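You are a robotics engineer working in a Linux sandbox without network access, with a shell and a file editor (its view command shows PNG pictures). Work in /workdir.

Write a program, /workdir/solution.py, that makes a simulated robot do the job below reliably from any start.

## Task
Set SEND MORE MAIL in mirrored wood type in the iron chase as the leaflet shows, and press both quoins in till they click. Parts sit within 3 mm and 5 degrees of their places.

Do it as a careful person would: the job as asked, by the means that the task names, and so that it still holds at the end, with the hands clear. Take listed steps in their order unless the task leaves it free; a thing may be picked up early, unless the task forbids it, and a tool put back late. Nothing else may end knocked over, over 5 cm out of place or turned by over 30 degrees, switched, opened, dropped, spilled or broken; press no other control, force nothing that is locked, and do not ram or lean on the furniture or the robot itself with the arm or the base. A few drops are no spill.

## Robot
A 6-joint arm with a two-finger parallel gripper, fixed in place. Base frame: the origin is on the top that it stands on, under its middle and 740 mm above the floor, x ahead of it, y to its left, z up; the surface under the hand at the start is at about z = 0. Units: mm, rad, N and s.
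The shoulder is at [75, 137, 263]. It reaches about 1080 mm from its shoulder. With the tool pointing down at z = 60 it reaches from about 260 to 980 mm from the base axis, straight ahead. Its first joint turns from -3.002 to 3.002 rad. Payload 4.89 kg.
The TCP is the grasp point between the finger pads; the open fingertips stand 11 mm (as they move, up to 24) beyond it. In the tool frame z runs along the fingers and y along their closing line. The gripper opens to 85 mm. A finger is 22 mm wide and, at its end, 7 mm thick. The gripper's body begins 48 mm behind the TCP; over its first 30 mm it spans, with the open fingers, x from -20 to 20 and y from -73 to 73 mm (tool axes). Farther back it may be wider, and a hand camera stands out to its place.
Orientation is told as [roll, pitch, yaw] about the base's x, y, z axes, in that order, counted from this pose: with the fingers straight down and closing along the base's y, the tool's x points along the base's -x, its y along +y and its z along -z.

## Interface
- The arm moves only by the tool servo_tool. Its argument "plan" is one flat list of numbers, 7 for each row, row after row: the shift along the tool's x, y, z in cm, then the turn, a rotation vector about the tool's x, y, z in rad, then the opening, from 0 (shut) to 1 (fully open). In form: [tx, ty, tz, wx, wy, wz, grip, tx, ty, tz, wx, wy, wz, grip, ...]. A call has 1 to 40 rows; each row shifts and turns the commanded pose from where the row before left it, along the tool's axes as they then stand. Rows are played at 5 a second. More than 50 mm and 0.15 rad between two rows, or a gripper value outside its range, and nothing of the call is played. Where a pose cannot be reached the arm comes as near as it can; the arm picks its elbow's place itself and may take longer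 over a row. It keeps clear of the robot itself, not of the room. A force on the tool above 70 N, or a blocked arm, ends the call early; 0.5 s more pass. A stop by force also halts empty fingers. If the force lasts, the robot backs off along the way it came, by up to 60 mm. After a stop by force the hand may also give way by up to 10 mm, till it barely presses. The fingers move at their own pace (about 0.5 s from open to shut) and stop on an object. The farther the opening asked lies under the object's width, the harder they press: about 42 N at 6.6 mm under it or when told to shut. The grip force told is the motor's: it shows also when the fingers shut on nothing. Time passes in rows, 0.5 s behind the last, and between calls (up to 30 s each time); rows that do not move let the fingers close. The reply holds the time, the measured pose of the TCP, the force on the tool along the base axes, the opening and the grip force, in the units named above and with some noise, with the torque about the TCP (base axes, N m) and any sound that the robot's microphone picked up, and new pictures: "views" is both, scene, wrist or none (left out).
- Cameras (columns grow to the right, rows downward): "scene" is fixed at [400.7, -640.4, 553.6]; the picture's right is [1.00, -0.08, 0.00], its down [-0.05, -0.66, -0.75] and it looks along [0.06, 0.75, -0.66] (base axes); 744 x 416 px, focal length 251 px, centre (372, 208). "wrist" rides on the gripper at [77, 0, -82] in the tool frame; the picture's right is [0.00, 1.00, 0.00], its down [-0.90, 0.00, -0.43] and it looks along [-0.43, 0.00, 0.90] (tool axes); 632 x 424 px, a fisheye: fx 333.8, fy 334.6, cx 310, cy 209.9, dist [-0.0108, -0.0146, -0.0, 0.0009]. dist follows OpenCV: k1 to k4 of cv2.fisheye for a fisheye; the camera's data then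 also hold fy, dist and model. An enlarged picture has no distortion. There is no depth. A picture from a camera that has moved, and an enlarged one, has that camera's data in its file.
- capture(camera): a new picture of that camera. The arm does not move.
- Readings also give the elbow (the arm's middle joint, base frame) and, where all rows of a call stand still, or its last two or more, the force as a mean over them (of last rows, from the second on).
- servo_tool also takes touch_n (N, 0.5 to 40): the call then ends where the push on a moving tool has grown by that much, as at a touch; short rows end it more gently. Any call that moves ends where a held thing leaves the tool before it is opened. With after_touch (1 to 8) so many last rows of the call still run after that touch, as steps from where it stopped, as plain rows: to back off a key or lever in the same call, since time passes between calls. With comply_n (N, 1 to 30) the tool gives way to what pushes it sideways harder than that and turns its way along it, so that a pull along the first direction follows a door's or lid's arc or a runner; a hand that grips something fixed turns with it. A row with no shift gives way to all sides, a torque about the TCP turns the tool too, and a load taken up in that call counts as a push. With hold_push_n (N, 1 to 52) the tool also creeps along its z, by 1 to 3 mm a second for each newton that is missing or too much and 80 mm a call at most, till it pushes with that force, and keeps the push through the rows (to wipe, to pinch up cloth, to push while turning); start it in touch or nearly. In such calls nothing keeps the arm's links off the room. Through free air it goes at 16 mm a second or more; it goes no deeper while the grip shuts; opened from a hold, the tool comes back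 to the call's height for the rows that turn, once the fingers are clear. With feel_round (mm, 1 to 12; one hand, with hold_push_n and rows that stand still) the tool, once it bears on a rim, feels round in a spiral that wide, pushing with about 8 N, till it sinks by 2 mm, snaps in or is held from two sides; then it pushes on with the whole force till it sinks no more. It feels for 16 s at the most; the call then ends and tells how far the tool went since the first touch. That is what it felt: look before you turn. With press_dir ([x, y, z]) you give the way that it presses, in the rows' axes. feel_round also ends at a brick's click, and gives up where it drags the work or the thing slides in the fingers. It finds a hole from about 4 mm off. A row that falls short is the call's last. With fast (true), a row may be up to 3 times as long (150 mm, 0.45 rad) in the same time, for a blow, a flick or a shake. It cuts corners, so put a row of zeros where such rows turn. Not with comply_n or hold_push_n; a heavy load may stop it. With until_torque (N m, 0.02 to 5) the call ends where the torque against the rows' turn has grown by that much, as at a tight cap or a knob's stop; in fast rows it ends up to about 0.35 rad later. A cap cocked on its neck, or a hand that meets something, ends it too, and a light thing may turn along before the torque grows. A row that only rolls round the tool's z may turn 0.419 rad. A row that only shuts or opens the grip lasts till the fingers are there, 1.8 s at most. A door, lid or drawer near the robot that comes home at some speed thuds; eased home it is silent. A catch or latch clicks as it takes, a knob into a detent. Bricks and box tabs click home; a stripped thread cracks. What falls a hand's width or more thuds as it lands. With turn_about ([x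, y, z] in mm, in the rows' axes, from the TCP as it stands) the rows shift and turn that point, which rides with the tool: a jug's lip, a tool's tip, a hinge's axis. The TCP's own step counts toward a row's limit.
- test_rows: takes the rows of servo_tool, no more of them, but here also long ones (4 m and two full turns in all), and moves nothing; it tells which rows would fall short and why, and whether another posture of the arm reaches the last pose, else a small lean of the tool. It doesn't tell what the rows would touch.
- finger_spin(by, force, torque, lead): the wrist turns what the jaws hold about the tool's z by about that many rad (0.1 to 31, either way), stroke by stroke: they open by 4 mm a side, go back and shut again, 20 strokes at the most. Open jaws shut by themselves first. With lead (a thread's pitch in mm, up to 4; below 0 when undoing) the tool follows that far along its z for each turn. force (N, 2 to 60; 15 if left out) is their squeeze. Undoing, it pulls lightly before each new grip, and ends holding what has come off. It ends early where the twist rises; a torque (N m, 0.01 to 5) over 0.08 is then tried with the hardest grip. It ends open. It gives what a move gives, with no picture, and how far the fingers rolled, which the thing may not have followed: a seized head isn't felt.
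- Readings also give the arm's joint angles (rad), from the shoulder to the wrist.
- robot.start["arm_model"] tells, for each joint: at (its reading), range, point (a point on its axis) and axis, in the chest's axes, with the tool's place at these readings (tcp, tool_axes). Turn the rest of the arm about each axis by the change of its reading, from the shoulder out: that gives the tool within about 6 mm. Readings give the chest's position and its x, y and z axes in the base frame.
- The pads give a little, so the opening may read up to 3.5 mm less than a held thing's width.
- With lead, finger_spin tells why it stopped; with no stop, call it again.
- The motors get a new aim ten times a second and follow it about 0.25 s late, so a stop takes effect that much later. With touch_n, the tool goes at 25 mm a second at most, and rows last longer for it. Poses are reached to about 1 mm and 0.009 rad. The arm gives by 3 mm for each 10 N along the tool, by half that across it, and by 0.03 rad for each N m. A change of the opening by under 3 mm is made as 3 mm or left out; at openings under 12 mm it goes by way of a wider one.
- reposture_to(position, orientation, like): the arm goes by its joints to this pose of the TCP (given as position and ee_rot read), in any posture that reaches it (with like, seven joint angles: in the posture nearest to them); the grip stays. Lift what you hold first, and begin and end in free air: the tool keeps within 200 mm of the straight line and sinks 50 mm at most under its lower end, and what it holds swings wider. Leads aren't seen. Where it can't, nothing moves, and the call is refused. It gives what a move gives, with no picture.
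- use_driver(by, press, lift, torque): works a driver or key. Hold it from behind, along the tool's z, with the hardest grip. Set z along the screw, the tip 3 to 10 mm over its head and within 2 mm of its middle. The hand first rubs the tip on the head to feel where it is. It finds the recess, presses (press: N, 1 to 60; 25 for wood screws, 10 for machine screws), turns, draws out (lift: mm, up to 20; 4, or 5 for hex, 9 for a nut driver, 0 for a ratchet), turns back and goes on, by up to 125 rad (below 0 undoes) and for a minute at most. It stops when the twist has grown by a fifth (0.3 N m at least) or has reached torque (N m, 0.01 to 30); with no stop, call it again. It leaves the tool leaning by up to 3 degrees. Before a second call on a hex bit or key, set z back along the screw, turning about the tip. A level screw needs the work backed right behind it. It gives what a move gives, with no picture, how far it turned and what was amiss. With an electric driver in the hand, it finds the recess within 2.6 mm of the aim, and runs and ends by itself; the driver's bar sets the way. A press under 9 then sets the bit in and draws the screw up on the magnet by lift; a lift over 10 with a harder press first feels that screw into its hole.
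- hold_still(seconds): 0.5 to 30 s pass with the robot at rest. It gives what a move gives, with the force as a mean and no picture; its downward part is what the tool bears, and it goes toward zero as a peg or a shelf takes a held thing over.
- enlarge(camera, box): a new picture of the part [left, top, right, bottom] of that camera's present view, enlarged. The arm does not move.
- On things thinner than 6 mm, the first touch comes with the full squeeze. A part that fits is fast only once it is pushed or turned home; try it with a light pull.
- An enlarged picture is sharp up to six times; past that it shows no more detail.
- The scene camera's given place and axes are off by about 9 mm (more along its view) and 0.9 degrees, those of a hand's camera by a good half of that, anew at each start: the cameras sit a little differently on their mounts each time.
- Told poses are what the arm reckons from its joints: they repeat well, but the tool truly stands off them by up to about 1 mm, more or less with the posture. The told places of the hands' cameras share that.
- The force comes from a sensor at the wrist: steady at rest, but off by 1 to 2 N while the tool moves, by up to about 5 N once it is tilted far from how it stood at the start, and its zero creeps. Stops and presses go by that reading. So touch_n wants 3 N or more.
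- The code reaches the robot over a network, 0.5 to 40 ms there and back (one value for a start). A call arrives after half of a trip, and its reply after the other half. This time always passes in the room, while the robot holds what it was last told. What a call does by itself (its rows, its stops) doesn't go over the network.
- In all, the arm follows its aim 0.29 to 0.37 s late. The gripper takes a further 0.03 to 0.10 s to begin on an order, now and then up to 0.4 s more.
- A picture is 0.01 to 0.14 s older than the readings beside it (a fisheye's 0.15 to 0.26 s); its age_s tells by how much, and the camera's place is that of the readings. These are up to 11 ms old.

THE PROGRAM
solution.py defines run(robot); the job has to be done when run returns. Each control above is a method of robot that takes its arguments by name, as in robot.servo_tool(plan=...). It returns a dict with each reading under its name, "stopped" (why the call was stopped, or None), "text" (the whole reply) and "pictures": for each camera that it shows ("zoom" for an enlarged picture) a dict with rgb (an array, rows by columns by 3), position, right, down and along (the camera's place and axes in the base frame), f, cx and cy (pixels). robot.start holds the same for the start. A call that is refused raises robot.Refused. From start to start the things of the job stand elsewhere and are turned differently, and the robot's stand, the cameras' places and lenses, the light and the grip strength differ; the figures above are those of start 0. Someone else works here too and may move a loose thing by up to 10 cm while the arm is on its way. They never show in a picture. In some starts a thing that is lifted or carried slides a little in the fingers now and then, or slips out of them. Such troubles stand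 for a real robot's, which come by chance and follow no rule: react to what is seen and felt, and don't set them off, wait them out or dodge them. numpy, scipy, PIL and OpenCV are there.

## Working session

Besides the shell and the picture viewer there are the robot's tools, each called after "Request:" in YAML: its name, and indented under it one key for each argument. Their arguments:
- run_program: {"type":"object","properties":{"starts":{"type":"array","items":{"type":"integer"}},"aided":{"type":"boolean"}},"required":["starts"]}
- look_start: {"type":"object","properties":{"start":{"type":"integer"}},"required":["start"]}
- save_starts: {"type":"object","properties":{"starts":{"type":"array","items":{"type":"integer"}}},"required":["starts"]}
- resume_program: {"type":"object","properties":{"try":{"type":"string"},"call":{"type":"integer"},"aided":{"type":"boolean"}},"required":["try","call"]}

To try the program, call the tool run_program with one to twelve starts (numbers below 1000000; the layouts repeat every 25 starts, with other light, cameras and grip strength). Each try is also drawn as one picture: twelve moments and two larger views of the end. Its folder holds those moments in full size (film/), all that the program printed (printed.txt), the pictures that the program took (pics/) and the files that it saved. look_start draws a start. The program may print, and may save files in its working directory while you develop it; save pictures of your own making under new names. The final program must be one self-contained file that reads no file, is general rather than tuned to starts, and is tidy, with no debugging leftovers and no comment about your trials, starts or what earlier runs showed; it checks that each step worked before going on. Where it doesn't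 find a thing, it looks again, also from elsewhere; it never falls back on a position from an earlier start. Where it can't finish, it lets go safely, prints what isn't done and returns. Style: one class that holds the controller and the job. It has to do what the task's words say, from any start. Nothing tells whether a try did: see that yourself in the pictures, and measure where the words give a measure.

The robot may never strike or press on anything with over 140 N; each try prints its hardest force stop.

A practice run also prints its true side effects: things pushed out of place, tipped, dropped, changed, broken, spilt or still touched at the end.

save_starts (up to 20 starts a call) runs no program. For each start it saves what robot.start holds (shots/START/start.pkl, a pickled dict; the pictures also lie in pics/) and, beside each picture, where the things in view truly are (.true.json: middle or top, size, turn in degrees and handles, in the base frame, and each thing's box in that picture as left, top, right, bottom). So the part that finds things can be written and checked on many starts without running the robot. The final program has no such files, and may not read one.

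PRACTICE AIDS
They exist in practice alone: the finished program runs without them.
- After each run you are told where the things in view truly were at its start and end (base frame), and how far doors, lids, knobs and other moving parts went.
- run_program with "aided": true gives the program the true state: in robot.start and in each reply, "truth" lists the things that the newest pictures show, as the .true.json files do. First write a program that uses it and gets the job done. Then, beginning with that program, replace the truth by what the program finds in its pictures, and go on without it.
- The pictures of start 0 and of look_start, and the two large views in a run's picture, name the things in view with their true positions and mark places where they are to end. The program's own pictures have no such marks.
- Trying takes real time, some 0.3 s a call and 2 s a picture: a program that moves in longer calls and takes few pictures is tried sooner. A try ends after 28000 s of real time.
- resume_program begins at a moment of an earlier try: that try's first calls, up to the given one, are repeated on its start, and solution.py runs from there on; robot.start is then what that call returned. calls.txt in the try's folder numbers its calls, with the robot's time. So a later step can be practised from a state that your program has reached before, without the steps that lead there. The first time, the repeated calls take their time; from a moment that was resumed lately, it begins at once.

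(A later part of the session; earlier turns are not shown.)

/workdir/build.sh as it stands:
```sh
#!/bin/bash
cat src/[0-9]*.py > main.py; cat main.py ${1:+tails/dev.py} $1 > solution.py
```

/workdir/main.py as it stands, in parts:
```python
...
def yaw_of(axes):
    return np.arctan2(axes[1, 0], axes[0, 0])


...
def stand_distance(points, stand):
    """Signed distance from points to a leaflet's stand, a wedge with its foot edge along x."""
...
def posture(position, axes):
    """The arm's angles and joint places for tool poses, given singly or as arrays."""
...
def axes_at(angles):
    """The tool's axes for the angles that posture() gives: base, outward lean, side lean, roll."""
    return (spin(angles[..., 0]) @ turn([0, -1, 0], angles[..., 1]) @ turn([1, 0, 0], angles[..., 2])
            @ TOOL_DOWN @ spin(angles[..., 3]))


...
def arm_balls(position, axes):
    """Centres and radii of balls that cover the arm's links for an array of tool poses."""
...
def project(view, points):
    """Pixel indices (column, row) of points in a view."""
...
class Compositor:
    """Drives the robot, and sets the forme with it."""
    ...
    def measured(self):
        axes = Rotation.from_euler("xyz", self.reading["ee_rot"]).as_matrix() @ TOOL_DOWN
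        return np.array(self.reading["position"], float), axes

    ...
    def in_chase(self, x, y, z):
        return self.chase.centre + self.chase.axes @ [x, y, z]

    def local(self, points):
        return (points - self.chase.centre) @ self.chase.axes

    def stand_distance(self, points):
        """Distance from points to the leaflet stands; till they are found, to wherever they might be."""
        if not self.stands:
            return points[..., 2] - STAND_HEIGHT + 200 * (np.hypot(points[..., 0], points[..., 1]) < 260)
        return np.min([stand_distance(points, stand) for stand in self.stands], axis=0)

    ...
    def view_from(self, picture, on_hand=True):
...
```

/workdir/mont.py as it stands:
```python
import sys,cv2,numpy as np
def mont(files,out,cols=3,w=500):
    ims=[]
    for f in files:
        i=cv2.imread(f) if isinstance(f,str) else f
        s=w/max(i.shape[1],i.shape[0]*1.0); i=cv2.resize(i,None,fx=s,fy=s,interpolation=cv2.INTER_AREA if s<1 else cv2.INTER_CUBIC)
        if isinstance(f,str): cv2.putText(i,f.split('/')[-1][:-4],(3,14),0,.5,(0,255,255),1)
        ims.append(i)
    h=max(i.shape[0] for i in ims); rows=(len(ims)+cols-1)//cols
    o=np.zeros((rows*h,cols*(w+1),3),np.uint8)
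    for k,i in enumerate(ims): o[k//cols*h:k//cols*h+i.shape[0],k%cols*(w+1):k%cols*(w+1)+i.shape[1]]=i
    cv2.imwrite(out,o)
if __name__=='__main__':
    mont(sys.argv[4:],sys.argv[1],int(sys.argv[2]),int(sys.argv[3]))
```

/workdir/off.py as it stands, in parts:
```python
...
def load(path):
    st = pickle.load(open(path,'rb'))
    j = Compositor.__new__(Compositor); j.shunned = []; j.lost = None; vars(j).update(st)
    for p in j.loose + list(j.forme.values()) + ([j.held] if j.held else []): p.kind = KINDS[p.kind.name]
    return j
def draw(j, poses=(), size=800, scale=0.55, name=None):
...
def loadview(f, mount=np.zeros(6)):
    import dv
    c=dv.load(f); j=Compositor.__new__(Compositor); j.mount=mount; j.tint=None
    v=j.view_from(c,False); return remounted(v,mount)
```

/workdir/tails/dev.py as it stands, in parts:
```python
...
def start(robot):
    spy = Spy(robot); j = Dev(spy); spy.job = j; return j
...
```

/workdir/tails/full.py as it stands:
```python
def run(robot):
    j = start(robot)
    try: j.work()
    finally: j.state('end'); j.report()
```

```bash
cd /workdir && cat lg.sh off.py tails/r.py; ls runs/025_start3 | head -80; sed -e 's/, .hardest press[^]]*//' runs/025_start3/log.txt | awk '/FILL 16/{c++} c>=1' | head -60 | cut -c1-230
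```

```text
#!/bin/bash
# lg.sh RUN from to
awk -v a=$2 -v b=$3 '{ if (match($0,/[#\[][0-9]+/)) n=substr($0,RSTART+1,RLENGTH-1)+0; if (n>=a && n<=b) print }' runs/$1/log.txt | sed 's/  */ /g; s/\[ /[/g' | cut -c1-${4:-170}
import pickle, time, sys, numpy as np
import main as M
from main import *
np.set_printoptions(suppress=True, precision=1, linewidth=200)
def load(path):
    st = pickle.load(open(path,'rb'))
    j = Compositor.__new__(Compositor); j.shunned = []; j.lost = None; vars(j).update(st)
    for p in j.loose + list(j.forme.values()) + ([j.held] if j.held else []): p.kind = KINDS[p.kind.name]
    return j
def draw(j, poses=(), size=800, scale=0.55, name=None):
    im = np.full((size,size,3),255,np.uint8)
    def P(p): p=np.asarray(p); return np.stack([size*0.2+p[...,0]*scale, size/2-p[...,1]*scale],-1).astype(np.int32)
    def box(c,a,h,col): cv2.polylines(im,[cv2.convexHull(P(c+corners(h)@a.T))],True,col,1,cv2.LINE_AA)
    for b in j.fixtures(): box(*b,(0,0,0))
    for p in j.loose+list(j.forme.values()):
        box(*boxes_of(p)[0],(0,0,200)); cv2.putText(im,p.kind.name[:3],tuple(int(v) for v in P(p.centre)+[8,-8]),0,0.4,(0,100,0),1,cv2.LINE_AA)
    for s in j.stands:
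        box(s.centre+s.axes@[0,STAND_DEPTH/2,0],s.axes,np.array([STAND_HALF_WIDTH,STAND_DEPTH/2,1]),(200,0,0))
        cv2.line(im,*[tuple(int(v) for v in P(s.centre+s.axes@[x,STAND_LEAN,0])) for x in (-210,210)],(200,0,200),2)
    for pos,ax in poses:
        c,r,w = arm_balls(pos[None],ax[None])
        d = j.stand_distance(c[0])-r
        for cc,rr,dd in zip(c[0],r,d): cv2.circle(im,tuple(int(v) for v in P(cc)),int(rr*scale),(0,0,255) if dd<5 else (180,180,180),1)
    return im
def loadview(f, mount=np.zeros(6)):
    import dv
    c=dv.load(f); j=Compositor.__new__(Compositor); j.mount=mount; j.tint=None
    v=j.view_from(c,False); return remounted(v,mount)
def run(robot):
    j = resume(robot, 'STATE')
    j.survey = lambda: None
    try: j.work()
    finally: j.state('end'); j.report()
calls.txt
d0110_insp.pkl
d0134_insp.pkl
d0158_insp.pkl
d0181_insp.pkl
d0189_check.pkl
d0239_insp.pkl
d0263_insp.pkl
d0287_insp.pkl
d0310_insp.pkl
d0333_insp.pkl
d0341_check.pkl
d0343_insp.pkl
d0345_insp.pkl
d0352_insp.pkl
d0401_insp.pkl
d0424_insp.pkl
d0447_insp.pkl
d0469_insp.pkl
d0492_insp.pkl
d0515_insp.pkl
d0520_insp.pkl
d0528_check.pkl
d0530_insp.pkl
d0551_insp.pkl
d0593_insp.pkl
d0600_insp.pkl
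d0607_insp.pkl
d0614_insp.pkl
d0619_lose.pkl
d0641_study.pkl
d0650_lose.pkl
d0650_study.pkl
d0691_lose.pkl
d0691_study.pkl
d0734_lose.pkl
d0734_study.pkl
d0758_study.pkl
d0818_study.pkl
d0839_lose.pkl
d0863_study.pkl
d0869_study.pkl
d0946_study.pkl
d0969_study.pkl
d0990_lose.pkl
d1012_study.pkl
d1019_lose.pkl
d1042_study.pkl
d1111_study.pkl
d1118_lose.pkl
d1141_study.pkl
d1148_lose.pkl
d1174_study.pkl
d1184_study.pkl
d1191_lose.pkl
d1217_study.pkl
d1224_study.pkl
d1253_study.pkl
d1313_study.pkl
d1384_study.pkl
d1457_study.pkl
d1519_study.pkl
film
film.png
log.txt
pics
printed.txt
solution.py
state_end.pkl
state_s00.pkl
state_s01.pkl
state_s02.pkl
state_s03.pkl
state_s04.pkl
state_s05.pkl
state_s06.pkl
state_s07.pkl
state_s08.pkl
state_s09.pkl
state_s10.pkl
[551] FILL 16 foot strip
[551] grip foot strip at [468.1 140.3   8. ] up [0. 0. 1.] yaw -36.8 q 0.82 (array([13.9,  0. ,  0. ,  5.6]), np.float64(0.0), np.float64(31.0), array([-210. ,  -36.1,   26. ])) 0.4s
   #552 t931 rows27  [455.7 149.6  79.9] F [0.2, 0.3, -0.3] op 30.8 0.0 
   #553 enlarge
[553] note foot strip at [469.4 138.3   8. ] up [0. 0. 1.] yaw -36.8 q 0.95
   #554 t932 rows1  [456.7 146.9  54. ] F [0.2, 0.1, 0.2] op 30.8 0.1 ['the upper arm leant on something, up to 19 N']
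   #555 t934 rows6 T [457.1 145.2  32.4] F [0.3, 0.2, 0.1] op 30.8 0.1 ['the upper arm leant on something, up to 67 N']
   #556 t935 rows1  [457.2 146.4  31.9] F [0.6, 0.0, 0.2] op 17.2 35.3 ['the upper arm leant on something, up to 67 N']
   #557 t936 rows2  [457.5 146.4  31.9] F [0.5, 0.4, 0.2] op 17.2 34.8 ['the upper arm leant on something, up to 65 N']
   #558 t937 rows3  [456.5 148.2  61.3] F [0.1, 0.1, -0.8] op 16.8 35.3 ['the upper arm leant on something, up to 65 N']
   #559 t942 rows22  [-210.5  -34.3   61.2] F [-0.3, 0.1, -0.4] op 16.8 34.7 ['the upper arm leant on something, up to 12 N']
   #560 t944 rows6 T [-210.   -36.    35.4] F [0.4, 0.1, -0.1] op 16.8 35.4 ['hardest press of base, trunk or arm so far: 67 N']
   #561 t946 rows6 T [-210.1  -36.2   32.7] F [0.0, 0.9, 0.8] op 16.8 35.5 ['hardest press of base, trunk or arm so far: 67 N', 'stopped in row 3: the force on the tool changed by as much as was asked; the commanded pose now lies 
   #562 t947 rows1  [-210.2  -36.2   32.7] F [-0.5, 0.8, 0.3] op 30.8 0.1 ['hardest press of base, trunk or arm so far: 67 N']
   #563 t948 rows2  [-210.2  -36.2   32.7] F [-0.3, 0.7, 0.5] op 30.8 0.0 ['hardest press of base, trunk or arm so far: 67 N']
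[563] note foot strip at [-210.2  -50.3    8. ] up [ 0. -0.  1.] yaw -90.2 q 0.00
   #564 t949 rows4  [-210.   -36.1   87.6] F [-0.2, 0.5, -0.3] op 30.8 0.1 ['hardest press of base, trunk or arm so far: 67 N']
[564] grip foot strip at [-210.2  -50.3    8. ] up [ 0. -0.  1.] yaw -90.2 q 0.00 (array([-40.5,   0. ,  -0. ,   4.7]), 0.0, np.float64(31.0), None) 0.0s
   #565 t951 rows5  [-210.3  -50.9   89.8] F [0.2, 0.4, 0.2] op 30.8 0.1 ['hardest press of base, trunk or arm so far: 67 N']
   #566 enlarge
[566] note foot strip at [-209.9  -49.1    8. ] up [ 0. -0.  1.] yaw -90.2 q 0.96
   #567 t952 rows1  [-210.2  -49.2   62.1] F [-0.3, -0.4, 0.1] op 30.8 0.1 ['hardest press of base, trunk or arm so far: 67 N']
   #568 t954 rows6 T [-210.4  -49.2   35.2] F [-0.1, -0.3, 0.4] op 30.8 0.1 ['hardest press of base, trunk or arm so far: 67 N']
   #569 t955 rows1  [-210.4  -49.1   35.2] F [-0.2, -0.1, 0.1] op 16.8 35.3 ['hardest press of base, trunk or arm so far: 67 N']
   #570 t956 rows2  [-210.4  -49.1   35.2] F [0.0, -0.1, 0.1] op 16.8 35.8 ['hardest press of base, trunk or arm so far: 67 N']
   #571 t957 rows3  [-209.6  -49.5   71.2] F [0.3, 0.0, -0.3] op 16.8 35.2 ['hardest press of base, trunk or arm so far: 67 N']
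   #572 t962 rows18  [ -0.5 -70.6  76. ] F [0.1, -0.3, -0.3] op 16.8 35.1 ['hardest press of base, trunk or arm so far: 67 N']
   #573 t963 rows1  [ -0.5 -70.9  71.9] F [0.1, 0.0, -0.8] op 16.8 35.2 ['hardest press of base, trunk or arm so far: 67 N']
   #574 t964 rows1  [  0.2 -69.9  61.5] F [0.0, 0.3, 0.3] op 16.8 35.2 ['hardest press of base, trunk or arm so far: 67 N']
   #575 t965 rows7 T [  0.1 -71.   55.5] F [0.9, 0.8, -0.9] op 16.8 35.4 ['hardest press of base, trunk or arm so far: 67 N', 'stopped in row 5: the force on the tool changed by as much as was asked; the commanded pose now lies on
   #576 t966 rows1  [ -0.  -70.9  64. ] F [0.2, 0.2, -0.8] op 16.8 35.5 ['hardest press of base, trunk or arm so far: 67 N']
   #577 t967 rows1  [ -0.9 -70.1  73.2] F [0.3, 0.1, -0.8] op 16.8 35.5 ['hardest press of base, trunk or arm so far: 67 N']
   #578 t968 rows1  [ -0.8 -70.1  62. ] F [0.2, -0.2, -0.2] op 16.8 36.0 ['hardest press of base, trunk or arm so far: 67 N']
   #579 t969 rows7 T [ -0.7 -70.7  56.8] F [0.3, 0.0, -0.3] op 16.8 35.6 ['hardest press of base, trunk or arm so far: 67 N', 'stopped in row 5: the force on the tool changed by as much as was asked; the commanded pose now lies on
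   #580 t970 rows1  [ -0.8 -70.4  65.1] F [0.0, 0.2, -0.3] op 16.8 35.8 ['hardest press of base, trunk or arm so far: 67 N']
   #581 t971 rows1  [  1.3 -70.9  72.6] F [-0.3, 0.0, -0.9] op 16.8 35.1 ['hardest press of base, trunk or arm so far: 67 N']
   #582 t972 rows1  [  1.1 -70.8  61.4] F [0.2, 0.2, -0.7] op 16.8 35.6 ['hardest press of base, trunk or arm so far: 67 N']
   #583 t974 rows7 T [  1.5 -71.1  47.8] F [0.0, 0.3, 1.3] op 16.8 35.2 ['hardest press of base, trunk or arm so far: 67 N']
   #584 t975 rows1  [  1.4 -71.   47.8] F [-0.3, 0.2, 0.3] op 20.8 0.0 ['hardest press of base, trunk or arm so far: 67 N']
   #585 t976 rows2  [  1.3 -71.1  47.8] F [0.0, -0.1, 0.0] op 20.8 0.2 ['hardest press of base, trunk or arm so far: 67 N']
   #586 t978 rows2  [  1.1 -71.1  62.6] F [-0.2, -0.6, -0.3] op 20.8 0.0 ['hardest press of base, trunk or arm so far: 67 N']
   #587 t980 rows5  [   0.9 -105.7   59.8] F [-0.2, 0.0, -0.1] op 36.0 0.0 ['hardest press of base, trunk or arm so far: 67 N']
   #588 t981 rows5 T [   1.2 -105.6   40.6] F [0.0, 0.3, -0.4] op 36.0 0.0 ['hardest press of base, trunk or arm so far: 67 N']
   #589 t984 rows9 T [  1.3 -89.8  40.7] F [1.7, -1.9, -0.4] op 36.0 0.0 ['hardest press of base, trunk or arm so far: 67 N']
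   #590 t985 rows1  [  1.5 -91.7  40.6] F [1.1, -1.6, -0.7] op 36.0 0.1 ['hardest press of base, trunk or arm so far: 67 N']
   #591 t986 rows1  [  1.3 -91.7  59.9] F [-0.3, 0.4, -0.6] op 36.0 0.0 ['hardest press of base, trunk or arm so far: 67 N']
[591] short 0.0
   #592 t988 rows7  [ 55.2 -61.5 132. ] F [-0.4, -0.6, -0.1] op 36.0 0.0 ['hardest press of base, trunk or arm so far: 67 N']
   #593 enlarge
[593] INSPECT foot strip off [ 0.8 -9.3  0. ] yaw -0.3 q 0.99
   #594 t990 rows7  [   1.  -106.8   59.7] F [-0.2, -0.5, 0.8] op 36.0 0.1 ['hardest press of base, trunk or arm so far: 67 N']
   #595 t992 rows5 T [   0.4 -106.3   40.1] F [0.1, 0.1, -0.4] op 36.0 0.0 ['hardest press of base, trunk or arm so far: 67 N']
   #596 t994 rows9 T [  0.6 -90.   40.3] F [1.7, -2.0, -0.6] op 36.0 0.1 ['hardest press of base, trunk or arm so far: 67 N']
   #597 t995 rows1  [  0.7 -92.1  40.1] F [1.0, -2.0, -0.4] op 36.0 0.1 ['hardest press of base, trunk or arm so far: 67 N']
   #598 t996 rows1  [  0.7 -91.8  59.7] F [0.0, 0.1, -0.5] op 36.0 0.1 ['hardest press of base, trunk or arm so far: 67 N']
[598] short 0.0
   #599 t998 rows7  [ 55.  -61.7 132.4] F [0.0, -0.4, 0.1] op 36.0 0.1 ['hardest press of base, trunk or arm so far: 67 N']
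   #600 enlarge
[600] INSPECT foot strip off [  0.7 -10.4   0. ] yaw -0.7 q 0.99
   #601 t1000 rows7  [   0.8 -105.9   59.6] F [0.1, 0.4, -0.1] op 36.0 0.1 ['hardest press of base, trunk or arm so far: 67 N']
```

```bash
cd /workdir && cat > lg.sh <<'EOF'
#!/bin/bash
# lg.sh RUN from to
awk -v a=$2 -v b=$3 '{ if (match($0,/[#\[][0-9]+/)) n=substr($0,RSTART+1,RLENGTH-1)+0; if (n>=a && n<=b) print }' runs/$1/log.txt | sed -E "s/'hardest press of base[^']*',? ?//; s/\[\]//; s/stopped in row ([0-9]+): the force on the tool changed.*/STOP\1/" | sed 's/  */ /g; s/\[ /[/g' | cut -c1-${4:-170}
EOF
sed -i "s/'chest axes', \"joints/'chest axes', 'hardest press of base, trunk or arm so far', \"joints/" tails/dev.py
cat > t16.py <<'EOF'
from off import *
for run,loc,roll in (('025_start3',[457.1,145.2,32.4],None),('025_start4',None,None)):
    j=load(f'runs/{run}/state_s15.pkl' if loc else f'runs/{run}/state_s03.pkl')
    print(run,j.chase.centre,np.degrees(yaw_of(j.chase.axes)))
    for s in j.stands: print(' stand',j.local(s.centre),np.degrees(yaw_of(j.chase.axes.T@s.axes)), getattr(s,'home',None))
    if loc:
        pos=j.in_chase(*loc); ax=axes_at(np.radians([13.9,0,0,5.6]))
        c,r,w=arm_balls(pos[None],ax[None])
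        for s in j.stands:
            d=stand_distance(c[0],s)-r; k=d.argmin(); print(d.round(0)); print(k,d[k],(c[0][k]-s.centre)@s.axes)
        cv2.imwrite('v/a.png',draw(j,[(pos,ax)]))
EOF
./build.sh tails/full.py; python3 t16.py; sed -n '555,556p' runs/025_start3/calls.txt | cut -c1-300; ./lg.sh 025_start4 158 168; cat runs/025_start3/printed.txt | tail -5 | cut -c1-600
```

```text
025_start3 [689.4 -81.1  -0.3] 45.028921544187725
 stand [-18.6 146.1   0.3] -0.3360199070728679 [572.9   9.    0. ]
 stand [ 32.2 559.1   0.3] -179.6484705529159 [293.9 314.1   0. ]
[284. 271. 250. 231. 214. 200. 185. 171. 156. 142. 127. 113.  99.  87.  75.  67.  42.  22.  11.  14.  27.  26.  29.  36.  46.  57.  69.  81.  93. 108. 128. 150. 174. 184. 172. 164. 158. 157. 159.
 134. 165. 195. 225. 255. 260. 253. 247. 242. 237. 233.]
18 11.371170926402698 [  2.5 161.4 331.6]
[186. 180. 154. 130. 108.  89.  75.  63.  50.  38.  27.  19.  14.  14.  19.  11.  20.  39.  63.  89.  93. 106. 119. 133. 148. 163. 178. 193. 208. 223. 238. 255. 274. 292. 270. 250. 232. 215. 201.
 180. 207. 235. 263. 292. 296. 290. 284. 278. 273. 267.]
15 10.842417855099825 [ -9.4 156.8 331.6]
025_start4 [ 345.1 -470.1   -0.1] 89.98079644209339
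 stand [-43.4 129.5   0.1] 3.473007177565144 [ 215.6 -513.4    0. ]
 stand [  7.1 568.4   0.1] 179.4623026116494 None
555 933.7 s servo_tool
556 934.8 s servo_tool
 #158 t251 rows6 [-55.6 68.6 88.4] F [0.2, 0.2, 0.1] op 0.0 39.7 
 #159 enlarge
[159] INSPECT N off [-0.4 -0.3 0. ] yaw 0.9 q 0.79
[159] FILL 3 D
[159] grip D at [-340.3 236.9 10. ] up [0. 0. 1.] yaw -30.0 q 0.59 (array([-98.3, -14. , 5.5, -159. ]), np.float64(-0.2617993877991494), np.float64(56.0), array([-196.3, 
 #160 t259 rows30 [-371.6 254.3 87.2] F [-0.1, 0.5, 0.3] op 56.4 0.0 
 #161 enlarge
[161] note D at [-339.4 234.5 10. ] up [0. 0. 1.] yaw -31.7 q 0.72
 #162 t260 rows1 [-363.3 248.7 60.7] F [-0.7, 0.2, 0.6] op 56.4 0.1 
 #163 t262 rows6 T [-358.4 245.8 36.8] F [-0.5, 0.5, 0.7] op 56.4 0.1 ['the forearm leant on something, up to 14 N']
 #164 t263 rows1 [-358.4 244.7 37. ] F [0.2, -0.2, 3.9] op 42.0 49.1 ['the forearm leant on something, up to 12 N']
 #165 t264 rows2 [-358.4 244.8 37. ] F [0.4, 0.2, 3.7] op 42.0 48.8 ['the forearm leant on something, up to 8 N']
 #166 t266 rows3 [-357.8 245.6 70.5] F [-0.1, 0.5, -0.2] op 42.0 48.9 ['the forearm leant on something, up to 12 N']
 #167 t270 rows15 [-195.7 -157.5 70.4] F [0.1, 0.2, 0.5] op 42.0 48.9 
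 #168 t271 rows6 T [-196. -157.5 44.1] F [-0.1, 0.4, 0.2] op 42.0 49.3 
1148 the foot strip can be neither gripped nor slid
1191 the foot strip can be neither gripped nor slid
Not done: row 1 steps farther than a row can; nothing moved.
Not set: foot strip, quoin, quoin. Quoins pressed home: 0 of 2.
side>M 156.6,-30.7,-88 | s>S -0.8,-0.8,-0 | e>E -0.7,-0.5,-0 | n>N -0.3,-0.1,-0 | d>D -0.7,-0.7,-0 | thin>regl -0.5,-0.7,180 tilt180 | m>M -0.4,-0.9,-0 | o>O -0.9,-0.5,-0 | r>R -0.3,-0.5,-0 | e>E -0.8,-0.8,-0 | thin>regl -0.5,-0.3,-0 | m>M -0.4,-0.5,-0 | a>A -0.4,-0.9,-0 | i>I -0.1,-0.9,180 | l>L -1.0,-0.9,-0 | blan>spac -0.7,-5.8,-0
```

View /workdir/v/a.png

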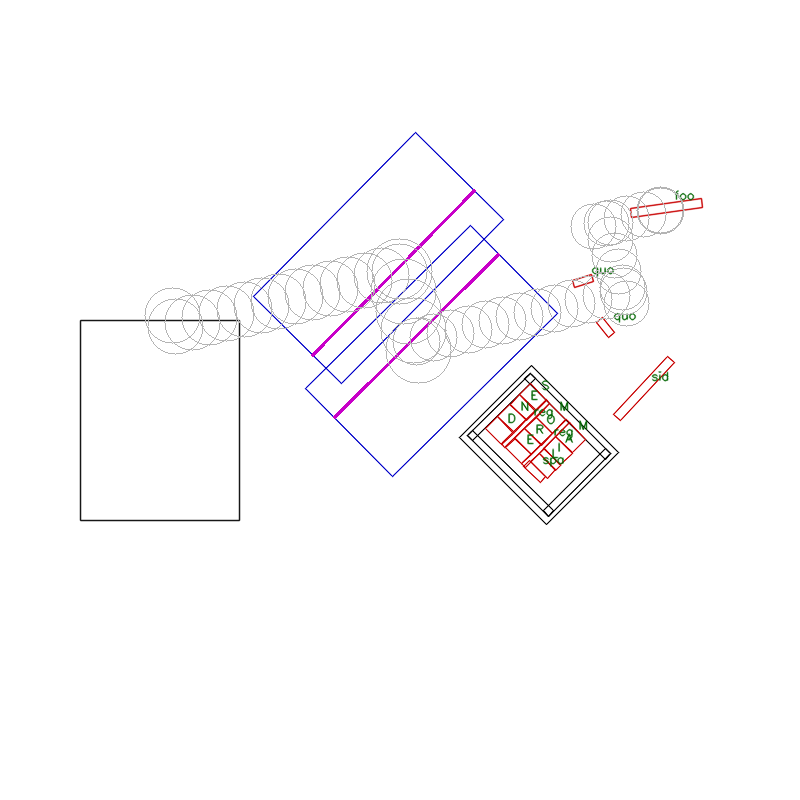

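```bash
cd /workdir && cat > t16.py <<'EOF'
from off import *
for run,st,locs,ang in (('025_start3','s15',[[455.7,149.6,79.9],[456.7,146.9,54],[457.1,145.2,32.4],[456.5,148.2,61.3]],[13.9,0,0,5.6]),('025_start4','s03',[[-371.6,254.3,87.2],[-363.3,248.7,60.7],[-358.4,245.8,36.8],[-357.8,245.6,70.5]],[-98.3,-14,5.5,-159])):
    j=load(f'runs/{run}/state_{st}.pkl')
    for loc in locs:
        pos=j.in_chase(*loc); ax=axes_at(np.radians(ang))
        c,r,w=arm_balls(pos[None],ax[None]); a=posture(pos,ax)
        print(run,loc,'span',a.span.round(1),'elbow',a.elbow)
        for s in j.stands:
            d=stand_distance(c[0],s)-r
            print('   ',[(n,d[i:k].min().round(1),((c[0][i+d[i:k].argmin()]-s.centre)@s.axes).round()) for n,i,k in (('up',1,15),('elb',15,20),('fore',20,33))])
cv2.imwrite('v/a.png',draw(j,[(j.in_chase(*locs[2]),ax)]))
EOF
python3 t16.py; ls runs/025_start3/film; tail -3 runs/025_start4/printed.txt | cut -c1-300
```

```text
025_start3 [455.7, 149.6, 79.9] span 806.3 elbow [461.9  99.3 359.2]
    [('up', np.float64(95.3), array([ 55., 261., 359.])), ('elb', np.float64(39.3), array([ -2., 165., 359.])), ('fore', np.float64(53.0), array([ 16., 132., 356.]))]
    [('up', np.float64(37.3), array([ 49., 119., 344.])), ('elb', np.float64(38.2), array([ -5., 153., 359.])), ('fore', np.float64(105.9), array([ 63., 264., 359.]))]
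025_start3 [456.7, 146.9, 54] span 806.8 elbow [465.2  99.3 344.2]
    [('up', np.float64(83.8), array([ 58., 258., 344.])), ('elb', np.float64(24.1), array([  1., 163., 344.])), ('fore', np.float64(38.1), array([ 18., 129., 340.]))]
    [('up', np.float64(24.7), array([ 47., 121., 332.])), ('elb', np.float64(23.3), array([ -8., 155., 344.])), ('fore', np.float64(98.5), array([ 61., 267., 344.]))]
025_start3 [457.1, 145.2, 32.4] span 807.3 elbow [467.5  99.3 331.6]
    [('up', np.float64(75.0), array([ 60., 257., 332.])), ('elb', np.float64(11.4), array([  2., 161., 332.])), ('fore', np.float64(25.8), array([ 20., 128., 327.]))]
    [('up', np.float64(14.3), array([ 18., 140., 326.])), ('elb', np.float64(10.8), array([ -9., 157., 332.])), ('fore', np.float64(92.9), array([ 59., 268., 332.]))]
025_start3 [456.5, 148.2, 61.3] span 806.4 elbow [464.1  99.5 349.2]
    [('up', np.float64(87.7), array([ 57., 259., 349.])), ('elb', np.float64(29.1), array([  0., 164., 349.])), ('fore', np.float64(42.8), array([ 18., 130., 345.]))]
    [('up', np.float64(28.9), array([ 48., 121., 336.])), ('elb', np.float64(28.2), array([ -7., 154., 349.])), ('fore', np.float64(100.7), array([ 62., 266., 349.]))]
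025_start4 [-371.6, 254.3, 87.2] span 793.1 elbow [  -0.3 -396.6  403.4]
    [('up', np.float64(91.7), array([221.,  48., 360.])), ('elb', np.float64(82.5), array([116., 146., 403.])), ('fore', np.float64(101.2), array([-30., 235., 379.]))]
    [('up', np.float64(194.1), array([-202.,  381.,  349.])), ('elb', np.float64(95.1), array([-70., 212., 403.])), ('fore', np.float64(62.0), array([220., 188., 360.]))]
025_start4 [-363.3, 248.7, 60.7] span 782.4 elbow [   1.9 -394.8  409.3]
    [('up', np.float64(95.9), array([223.,  46., 364.])), ('elb', np.float64(88.4), array([118., 143., 409.])), ('fore', np.float64(89.3), array([-119.,  251.,  349.]))]
    [('up', np.float64(196.8), array([-203.,  382.,  353.])), ('elb', np.float64(101.3), array([-72., 215., 409.])), ('fore', np.float64(45.1), array([246., 188., 334.]))]
025_start4 [-358.4, 245.8, 36.8] span 776.1 elbow [   2.8 -395.8  406.9]
    [('up', np.float64(95.2), array([223.,  45., 363.])), ('elb', np.float64(86.2), array([117., 143., 407.])), ('fore', np.float64(77.1), array([-116.,  249.,  332.]))]
    [('up', np.float64(196.8), array([-203.,  383.,  352.])), ('elb', np.float64(99.5), array([-71., 216., 407.])), ('fore', np.float64(29.0), array([242., 191., 313.]))]
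025_start4 [-357.8, 245.6, 70.5] span 777.6 elbow [   3.7 -390.1  421.9]
    [('up', np.float64(103.5), array([227.,  44., 373.])), ('elb', np.float64(101.2), array([123., 141., 422.])), ('fore', np.float64(94.0), array([-145.,  255.,  352.]))]
    [('up', np.float64(200.7), array([-207.,  383.,  361.])), ('elb', np.float64(113.6), array([-76., 216., 422.])), ('fore', np.float64(52.9), array([240., 191., 344.]))]
00_0s.png
01_57s.png
02_151s.png
03_244s.png
04_377s.png
05_579s.png
06_880s.png
07_1088s.png
08_1349s.png
09_1666s.png
10_2283s.png
11_2588s.png
Not done: row 1 steps farther than a row can; nothing moved.
Not set: foot strip, quoin, quoin. Quoins pressed home: 0 of 2.
side>M 303.1,-16.8,-176 | s>S 0.0,0.1,0 | e>E -0.5,0.1,0 | n>N -0.5,0.1,-180 | d>D 0.0,0.1,0 | thin>regl -0.5,-0.6,-180 tilt180 | m>M 0.0,-0.4,0 | o>O 0.0,-0.4,-180 | r>R -0.5,-0.4,0 | e>E -0.5,-0.4,0 | thin>regl -0.4,-0.1,0 | m>M 0.1,-0.9,0 | a>A -0.4,-0.9,0 | i>I 0.1,-0.9,0 | l>L -0.4,-0.9,0 | bla
```

View /workdir/runs/025_start3/film.png

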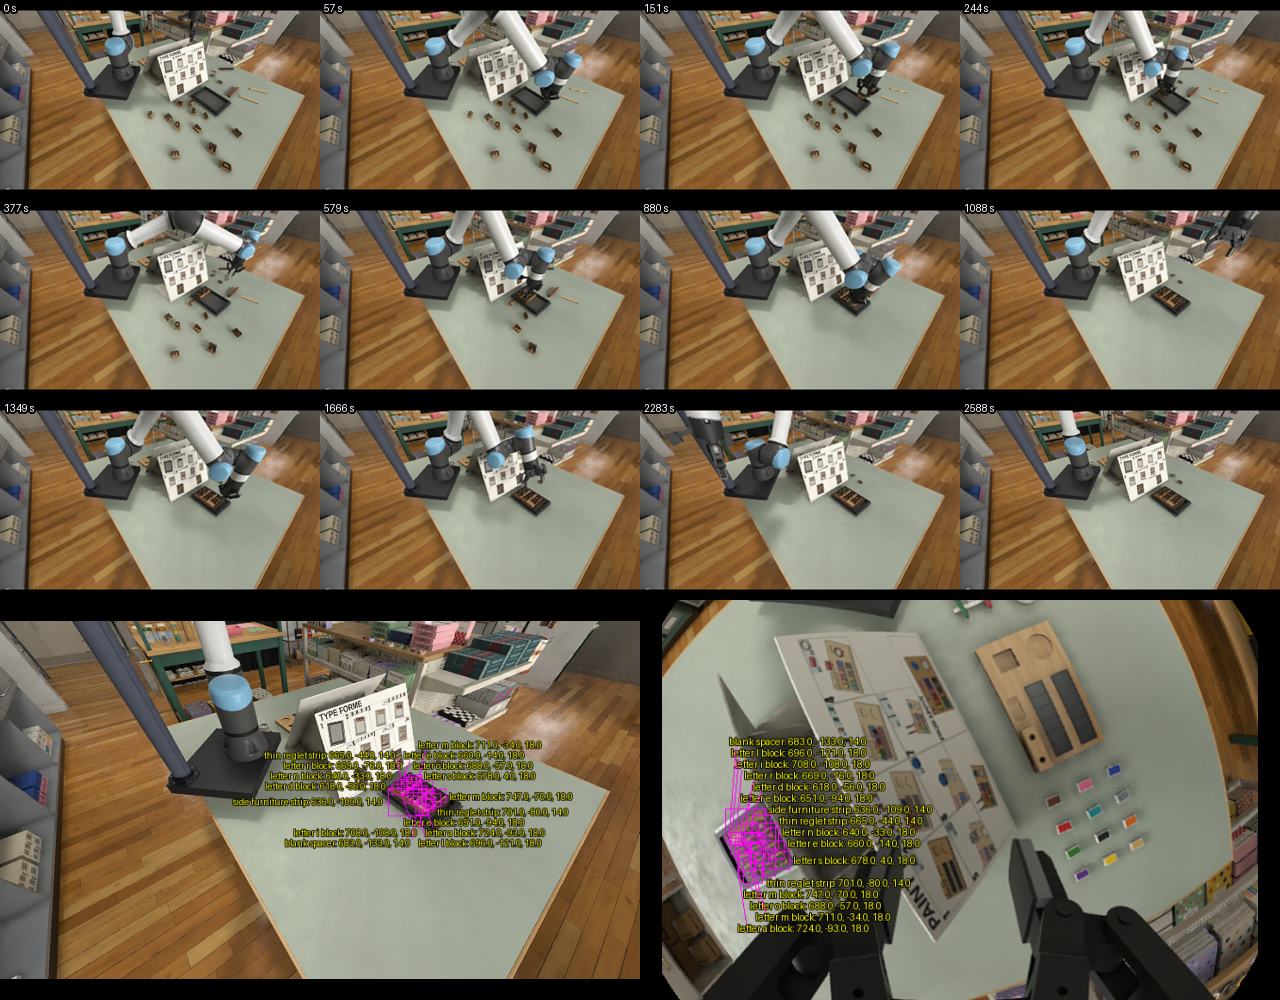

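```bash
cd /workdir && grep -n STAND runs/025_start3/log.txt runs/025_start4/log.txt; ls runs/025_start3/pics | head -30; ls runs/025_start4/pics | head -20; ls shots shots/* | head -30; cat dv.py
```

```text
runs/025_start3/log.txt:43:[42] STAND True [-17.5 147.4   0.3] -> [-18.6 146.1   0.3] -0.3 room 39.0
runs/025_start3/log.txt:46:[44] STAND True [ -1.9 559.1   0.3] -> [  0.1 559.1   0.3] 180.0 room -18.0
runs/025_start3/log.txt:56:[53] STAND True [ 34.2 559.1   0.3] -> [ 32.2 559.1   0.3] -179.6 room 12.0
runs/025_start3/log.txt:1833:[1563] STAND True [  0.1 558.9   0.3] -> [  0.1 556.9   0.3] -179.6 room -15.0
runs/025_start4/log.txt:44:[43] STAND True [-35.1 124.    0.1] -> [-43.4 129.5   0.1] 3.5 room 124.0
000_scene.json
000_scene.png
000_wrist.json
000_wrist.png
004_wrist.json
004_wrist.png
007_wrist.json
007_wrist.png
010_zoom.json
010_zoom.png
012_zoom.json
012_zoom.png
015_zoom.json
015_zoom.png
017_zoom.json
017_zoom.png
020_zoom.json
020_zoom.png
022_zoom.json
022_zoom.png
025_zoom.json
025_zoom.png
054_wrist.json
054_wrist.png
056_wrist.json
056_wrist.png
068_wrist.json
068_wrist.png
070_wrist.json
070_wrist.png
000_scene.json
000_scene.png
000_wrist.json
000_wrist.png
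004_wrist.json
004_wrist.png
007_wrist.json
007_wrist.png
011_zoom.json
011_zoom.png
014_zoom.json
014_zoom.png
016_zoom.json
016_zoom.png
019_zoom.json
019_zoom.png
021_zoom.json
021_zoom.png
024_zoom.json
024_zoom.png
shots:
0
1
10
11
2
3
4
5
6
7
8
9

shots/0:
pics
start.pkl

shots/1:
pics
start.pkl

shots/10:
pics
start.pkl

shots/11:
pics
start.pkl

import json,glob,cv2,numpy as np
from scipy.spatial.transform import Rotation as Rot
from scipy.ndimage import map_coordinates, gaussian_filter
from scipy.optimize import least_squares
def load(f):
    c=json.load(open(f[:-4]+'.json'))
    c={k:(np.array(v) if isinstance(v,list) else v) for k,v in c.items()}
    c['rgb']=cv2.imread(f)[:,:,::-1].copy(); c['file']=f; return c
def pose(c,he):
    R=np.array([c['right'],c['down'],c['along']]).T
    U,_,V=np.linalg.svd(R);R=U@V
    return c['position']+R@he[:3],R@Rot.from_rotvec(he[3:]).as_matrix()
def proj(c,P,he):
    p,R=pose(c,he); d=(P-p)@R
    if 'dist' in c:
        r=np.hypot(d[...,0],d[...,1]); th=np.arctan2(r,d[...,2]); k=c['dist']
        t=th*(1+k[0]*th**2+k[1]*th**4+k[2]*th**6+k[3]*th**8)/np.maximum(r,1e-9)
        return np.stack([c['cx']+c['f']*t*d[...,0], c['cy']+c['fy']*t*d[...,1]],-1)
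    return np.stack([c['cx']+c['f']*d[...,0]/d[...,2], c['cy']+c['f']*d[...,1]/d[...,2]],-1)
def Rz(a): return Rot.from_rotvec([0,0,a]).as_matrix()
def ortho(c,he,cen,yaw,z,w,h,res):
    x,y=np.meshgrid((np.arange(int(w/res))+.5)*res-w/2,h/2-(np.arange(int(h/res))+.5)*res)
    P=np.stack([x,y,0*x],-1)@Rz(yaw).T+np.array([cen[0],cen[1],z])
    uv=proj(c,P,he).astype(np.float32)-0.5
    return cv2.remap(c['rgb'],uv[...,0],uv[...,1],cv2.INTER_LINEAR)
def ray(c,u,v,he):
    p,R=pose(c,he); x=(u-c['cx'])/c['f']; y=(v-c['cy'])/c.get('fy',c['f'])
    if 'dist' in c:
        t=np.hypot(x,y); th=t;k=c['dist']
        for _ in range(10): th=t/(1+k[0]*th**2+k[1]*th**4+k[2]*th**6+k[3]*th**8)
        d=np.array([np.sin(th)*x/t,np.sin(th)*y/t,np.cos(th)])
    else: d=np.array([x,y,1.]); d/=np.linalg.norm(d)
    return p,R@d
def tri(rays):
    A=sum(np.eye(3)-np.outer(d,d) for p,d in rays); b=sum((np.eye(3)-np.outer(d,d))@p for p,d in rays)
    X=np.linalg.solve(A,b); return X,[np.linalg.norm(np.cross(X-p,d)) for p,d in rays]
```

```bash
cd /workdir && cat > t17.py <<'EOF'
from off import *
import sys
def ov(run,st,f,homes=False):
    j=load(f'runs/{run}/state_{st}.pkl'); v=loadview(f'runs/{run}/pics/{f}',j.mount)
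    im=cv2.resize(v.rgb[...,::-1].astype(np.uint8),None,fx=1.5,fy=1.5)
    for s in j.stands:
        c=getattr(s,'home',s.centre) if homes else s.centre
        loop=np.array([[-210,0,0],[210,0,0],[210,151,261],[-210,151,261],[-210,0,0]],float)
        pts=np.concatenate([np.linspace(a,b,20) for a,b in zip(loop,loop[1:])])
        px=(project(v,c+pts@s.axes.T)+.5)*1.5
        for p in px: cv2.circle(im,tuple(int(x) for x in p),1,(0,0,255),-1)
    return im
if __name__=='__main__':
    ims=[ov('025_start3','s00','007_wrist.png',True),ov('025_start3','s00','056_wrist.png',True),ov('025_start3','s00','068_wrist.png'),ov('025_start4','s00','007_wrist.png')]
    cv2.imwrite('v/a.png',np.vstack([np.hstack(ims[:2]),np.hstack(ims[2:])]))
EOF
python3 t17.py
```

```text
(no output)
```

View /workdir/v/a.png

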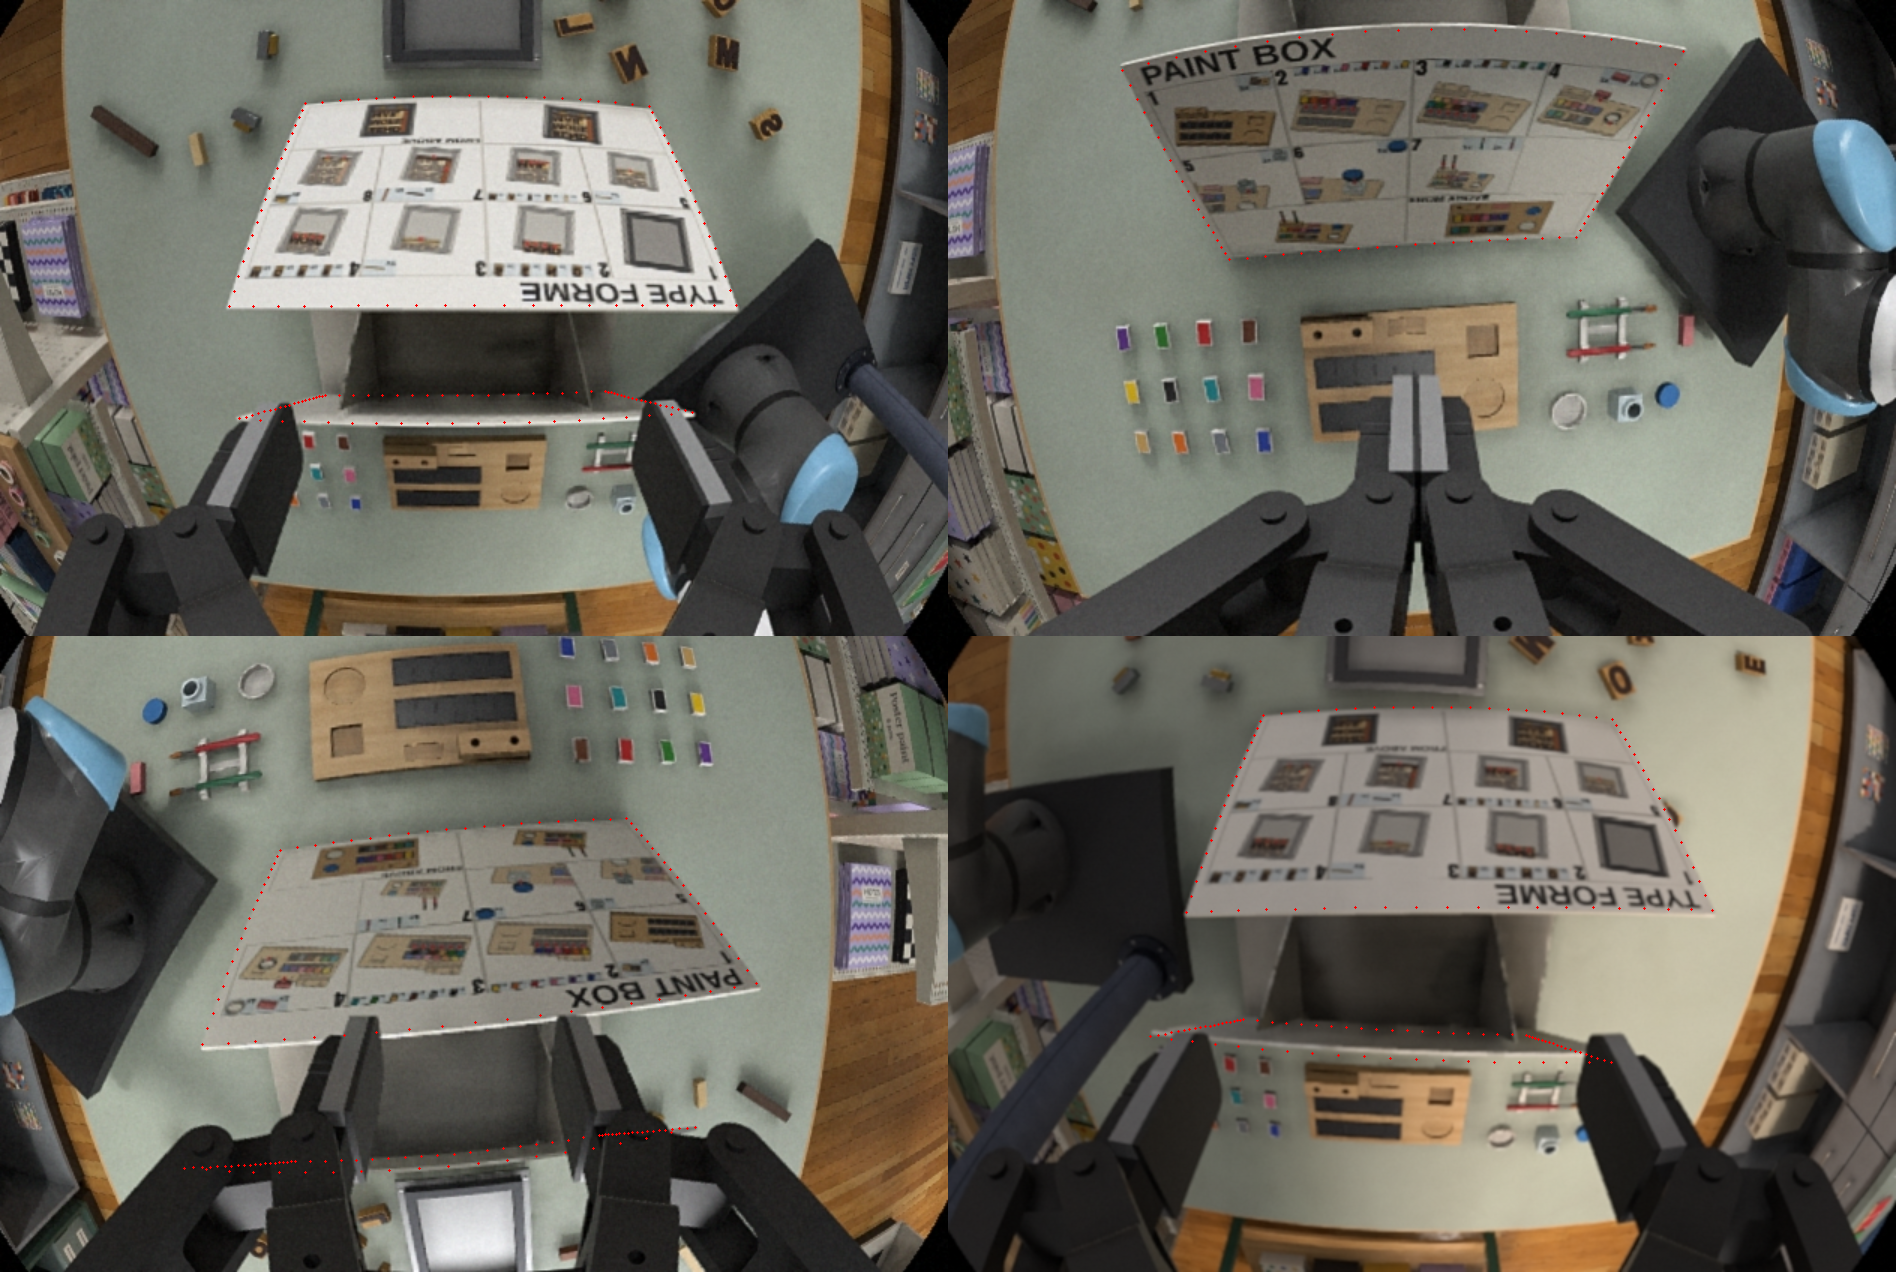

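```bash
cd /workdir && cat > t18.py <<'EOF'
from off import *
ims=[]
for s in (3,4,0,8):
    st=pickle.load(open(f'shots/{s}/start.pkl','rb'))
    j=Compositor.__new__(Compositor); j.mount=np.zeros(6); j.tint=None; j.reading=st
    v=j.view_from(st['pictures']['scene'],False); pos,ax=j.measured()
    K=3
    im=cv2.resize(v.rgb[...,::-1].astype(np.uint8),None,fx=K,fy=K,interpolation=cv2.INTER_CUBIC)
    c,r,w=arm_balls(pos[None],ax[None])
    px=(project(v,c[0])+.5)*K
    for p,cc,rr in zip(px,c[0],r):
        cv2.circle(im,tuple(int(x) for x in p),int(K*v.fx*rr/((cc-v.position)@v.axes[:,2])),(0,0,255),1)
    x=int(px[:,0].mean()); x=np.clip(x-450,0,744*K-900)
    ims.append(im[:600,x:x+900]); print(s,st['elbow'],posture(pos,ax).elbow,st['joint angles'])
cv2.imwrite('v/a.png',np.vstack([np.hstack(ims[:2]),np.hstack(ims[2:])]))
print(st['arm_model'])
EOF
python3 t18.py; python3 mont.py v/b.png 2 900 runs/025_start3/film/0{1,2,4,5}_*.png
```

```text
3 [41.9, 5.8, 688.0] [ 42.3  -0.6 687.6] [0.031, -0.042, 0.0, 1.939, 1.897, 1.571, 0.031]
4 [67.0, 8.0, 688.0] [ 60.1   8.4 687.9] [-1.58, -0.019, 0.0, 2.098, 2.079, 1.571, -1.578]
0 [-38.1, 18.0, 676.1] [-38.2  11.1 676.4] [-0.112, -0.236, 0.0, 2.028, 1.794, 1.571, -0.112]
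8 [74.1, 0.9, 688.1] [ 70.3  -5.5 687.8] [-0.49, 0.028, 0.0, 2.032, 2.059, 1.571, -0.49]
{'at': [-0.48956, 0.02723, 0.0, 2.03191, 2.05914, 1.5708, -0.49061], 'range': [[-2.96706, 2.96706], [-1.65806, 1.95477], [0.0, 0.0], [0.03491, 2.86234], [-1.15192, 4.76475], [-2.96706, 2.96706], [-3.05433, 3.05433]], 'point': [[60.0, 0.0, 0.0], [124.9, 121.8, 0.0], [124.9, 121.8, 0.0], [73.5, 0.7, 424.9], [379.0, -162.1, 241.0], [438.7, -50.0, 241.0], [527.0, -97.0, 141.0]], 'axis': [[0.0, 0.0, 1.0], [0.4703, 0.8825, 0.0], [0.0, 0.0, 0.0], [0.4703, 0.8825, 0.0], [-0.4703, -0.8825, 0.0], [-0.8825, 0.4703, 0.0001], [-0.0001, 0.0, -1.0]], 'slides': [False, False, False, False, False, False, False], 'tcp': [527.0, -97.0, -1.1], 'tool_axes': [[-1.0, -0.001, 0.0001], [-0.001, 1.0, 0.0], [-0.0001, 0.0, -1.0]]}
```

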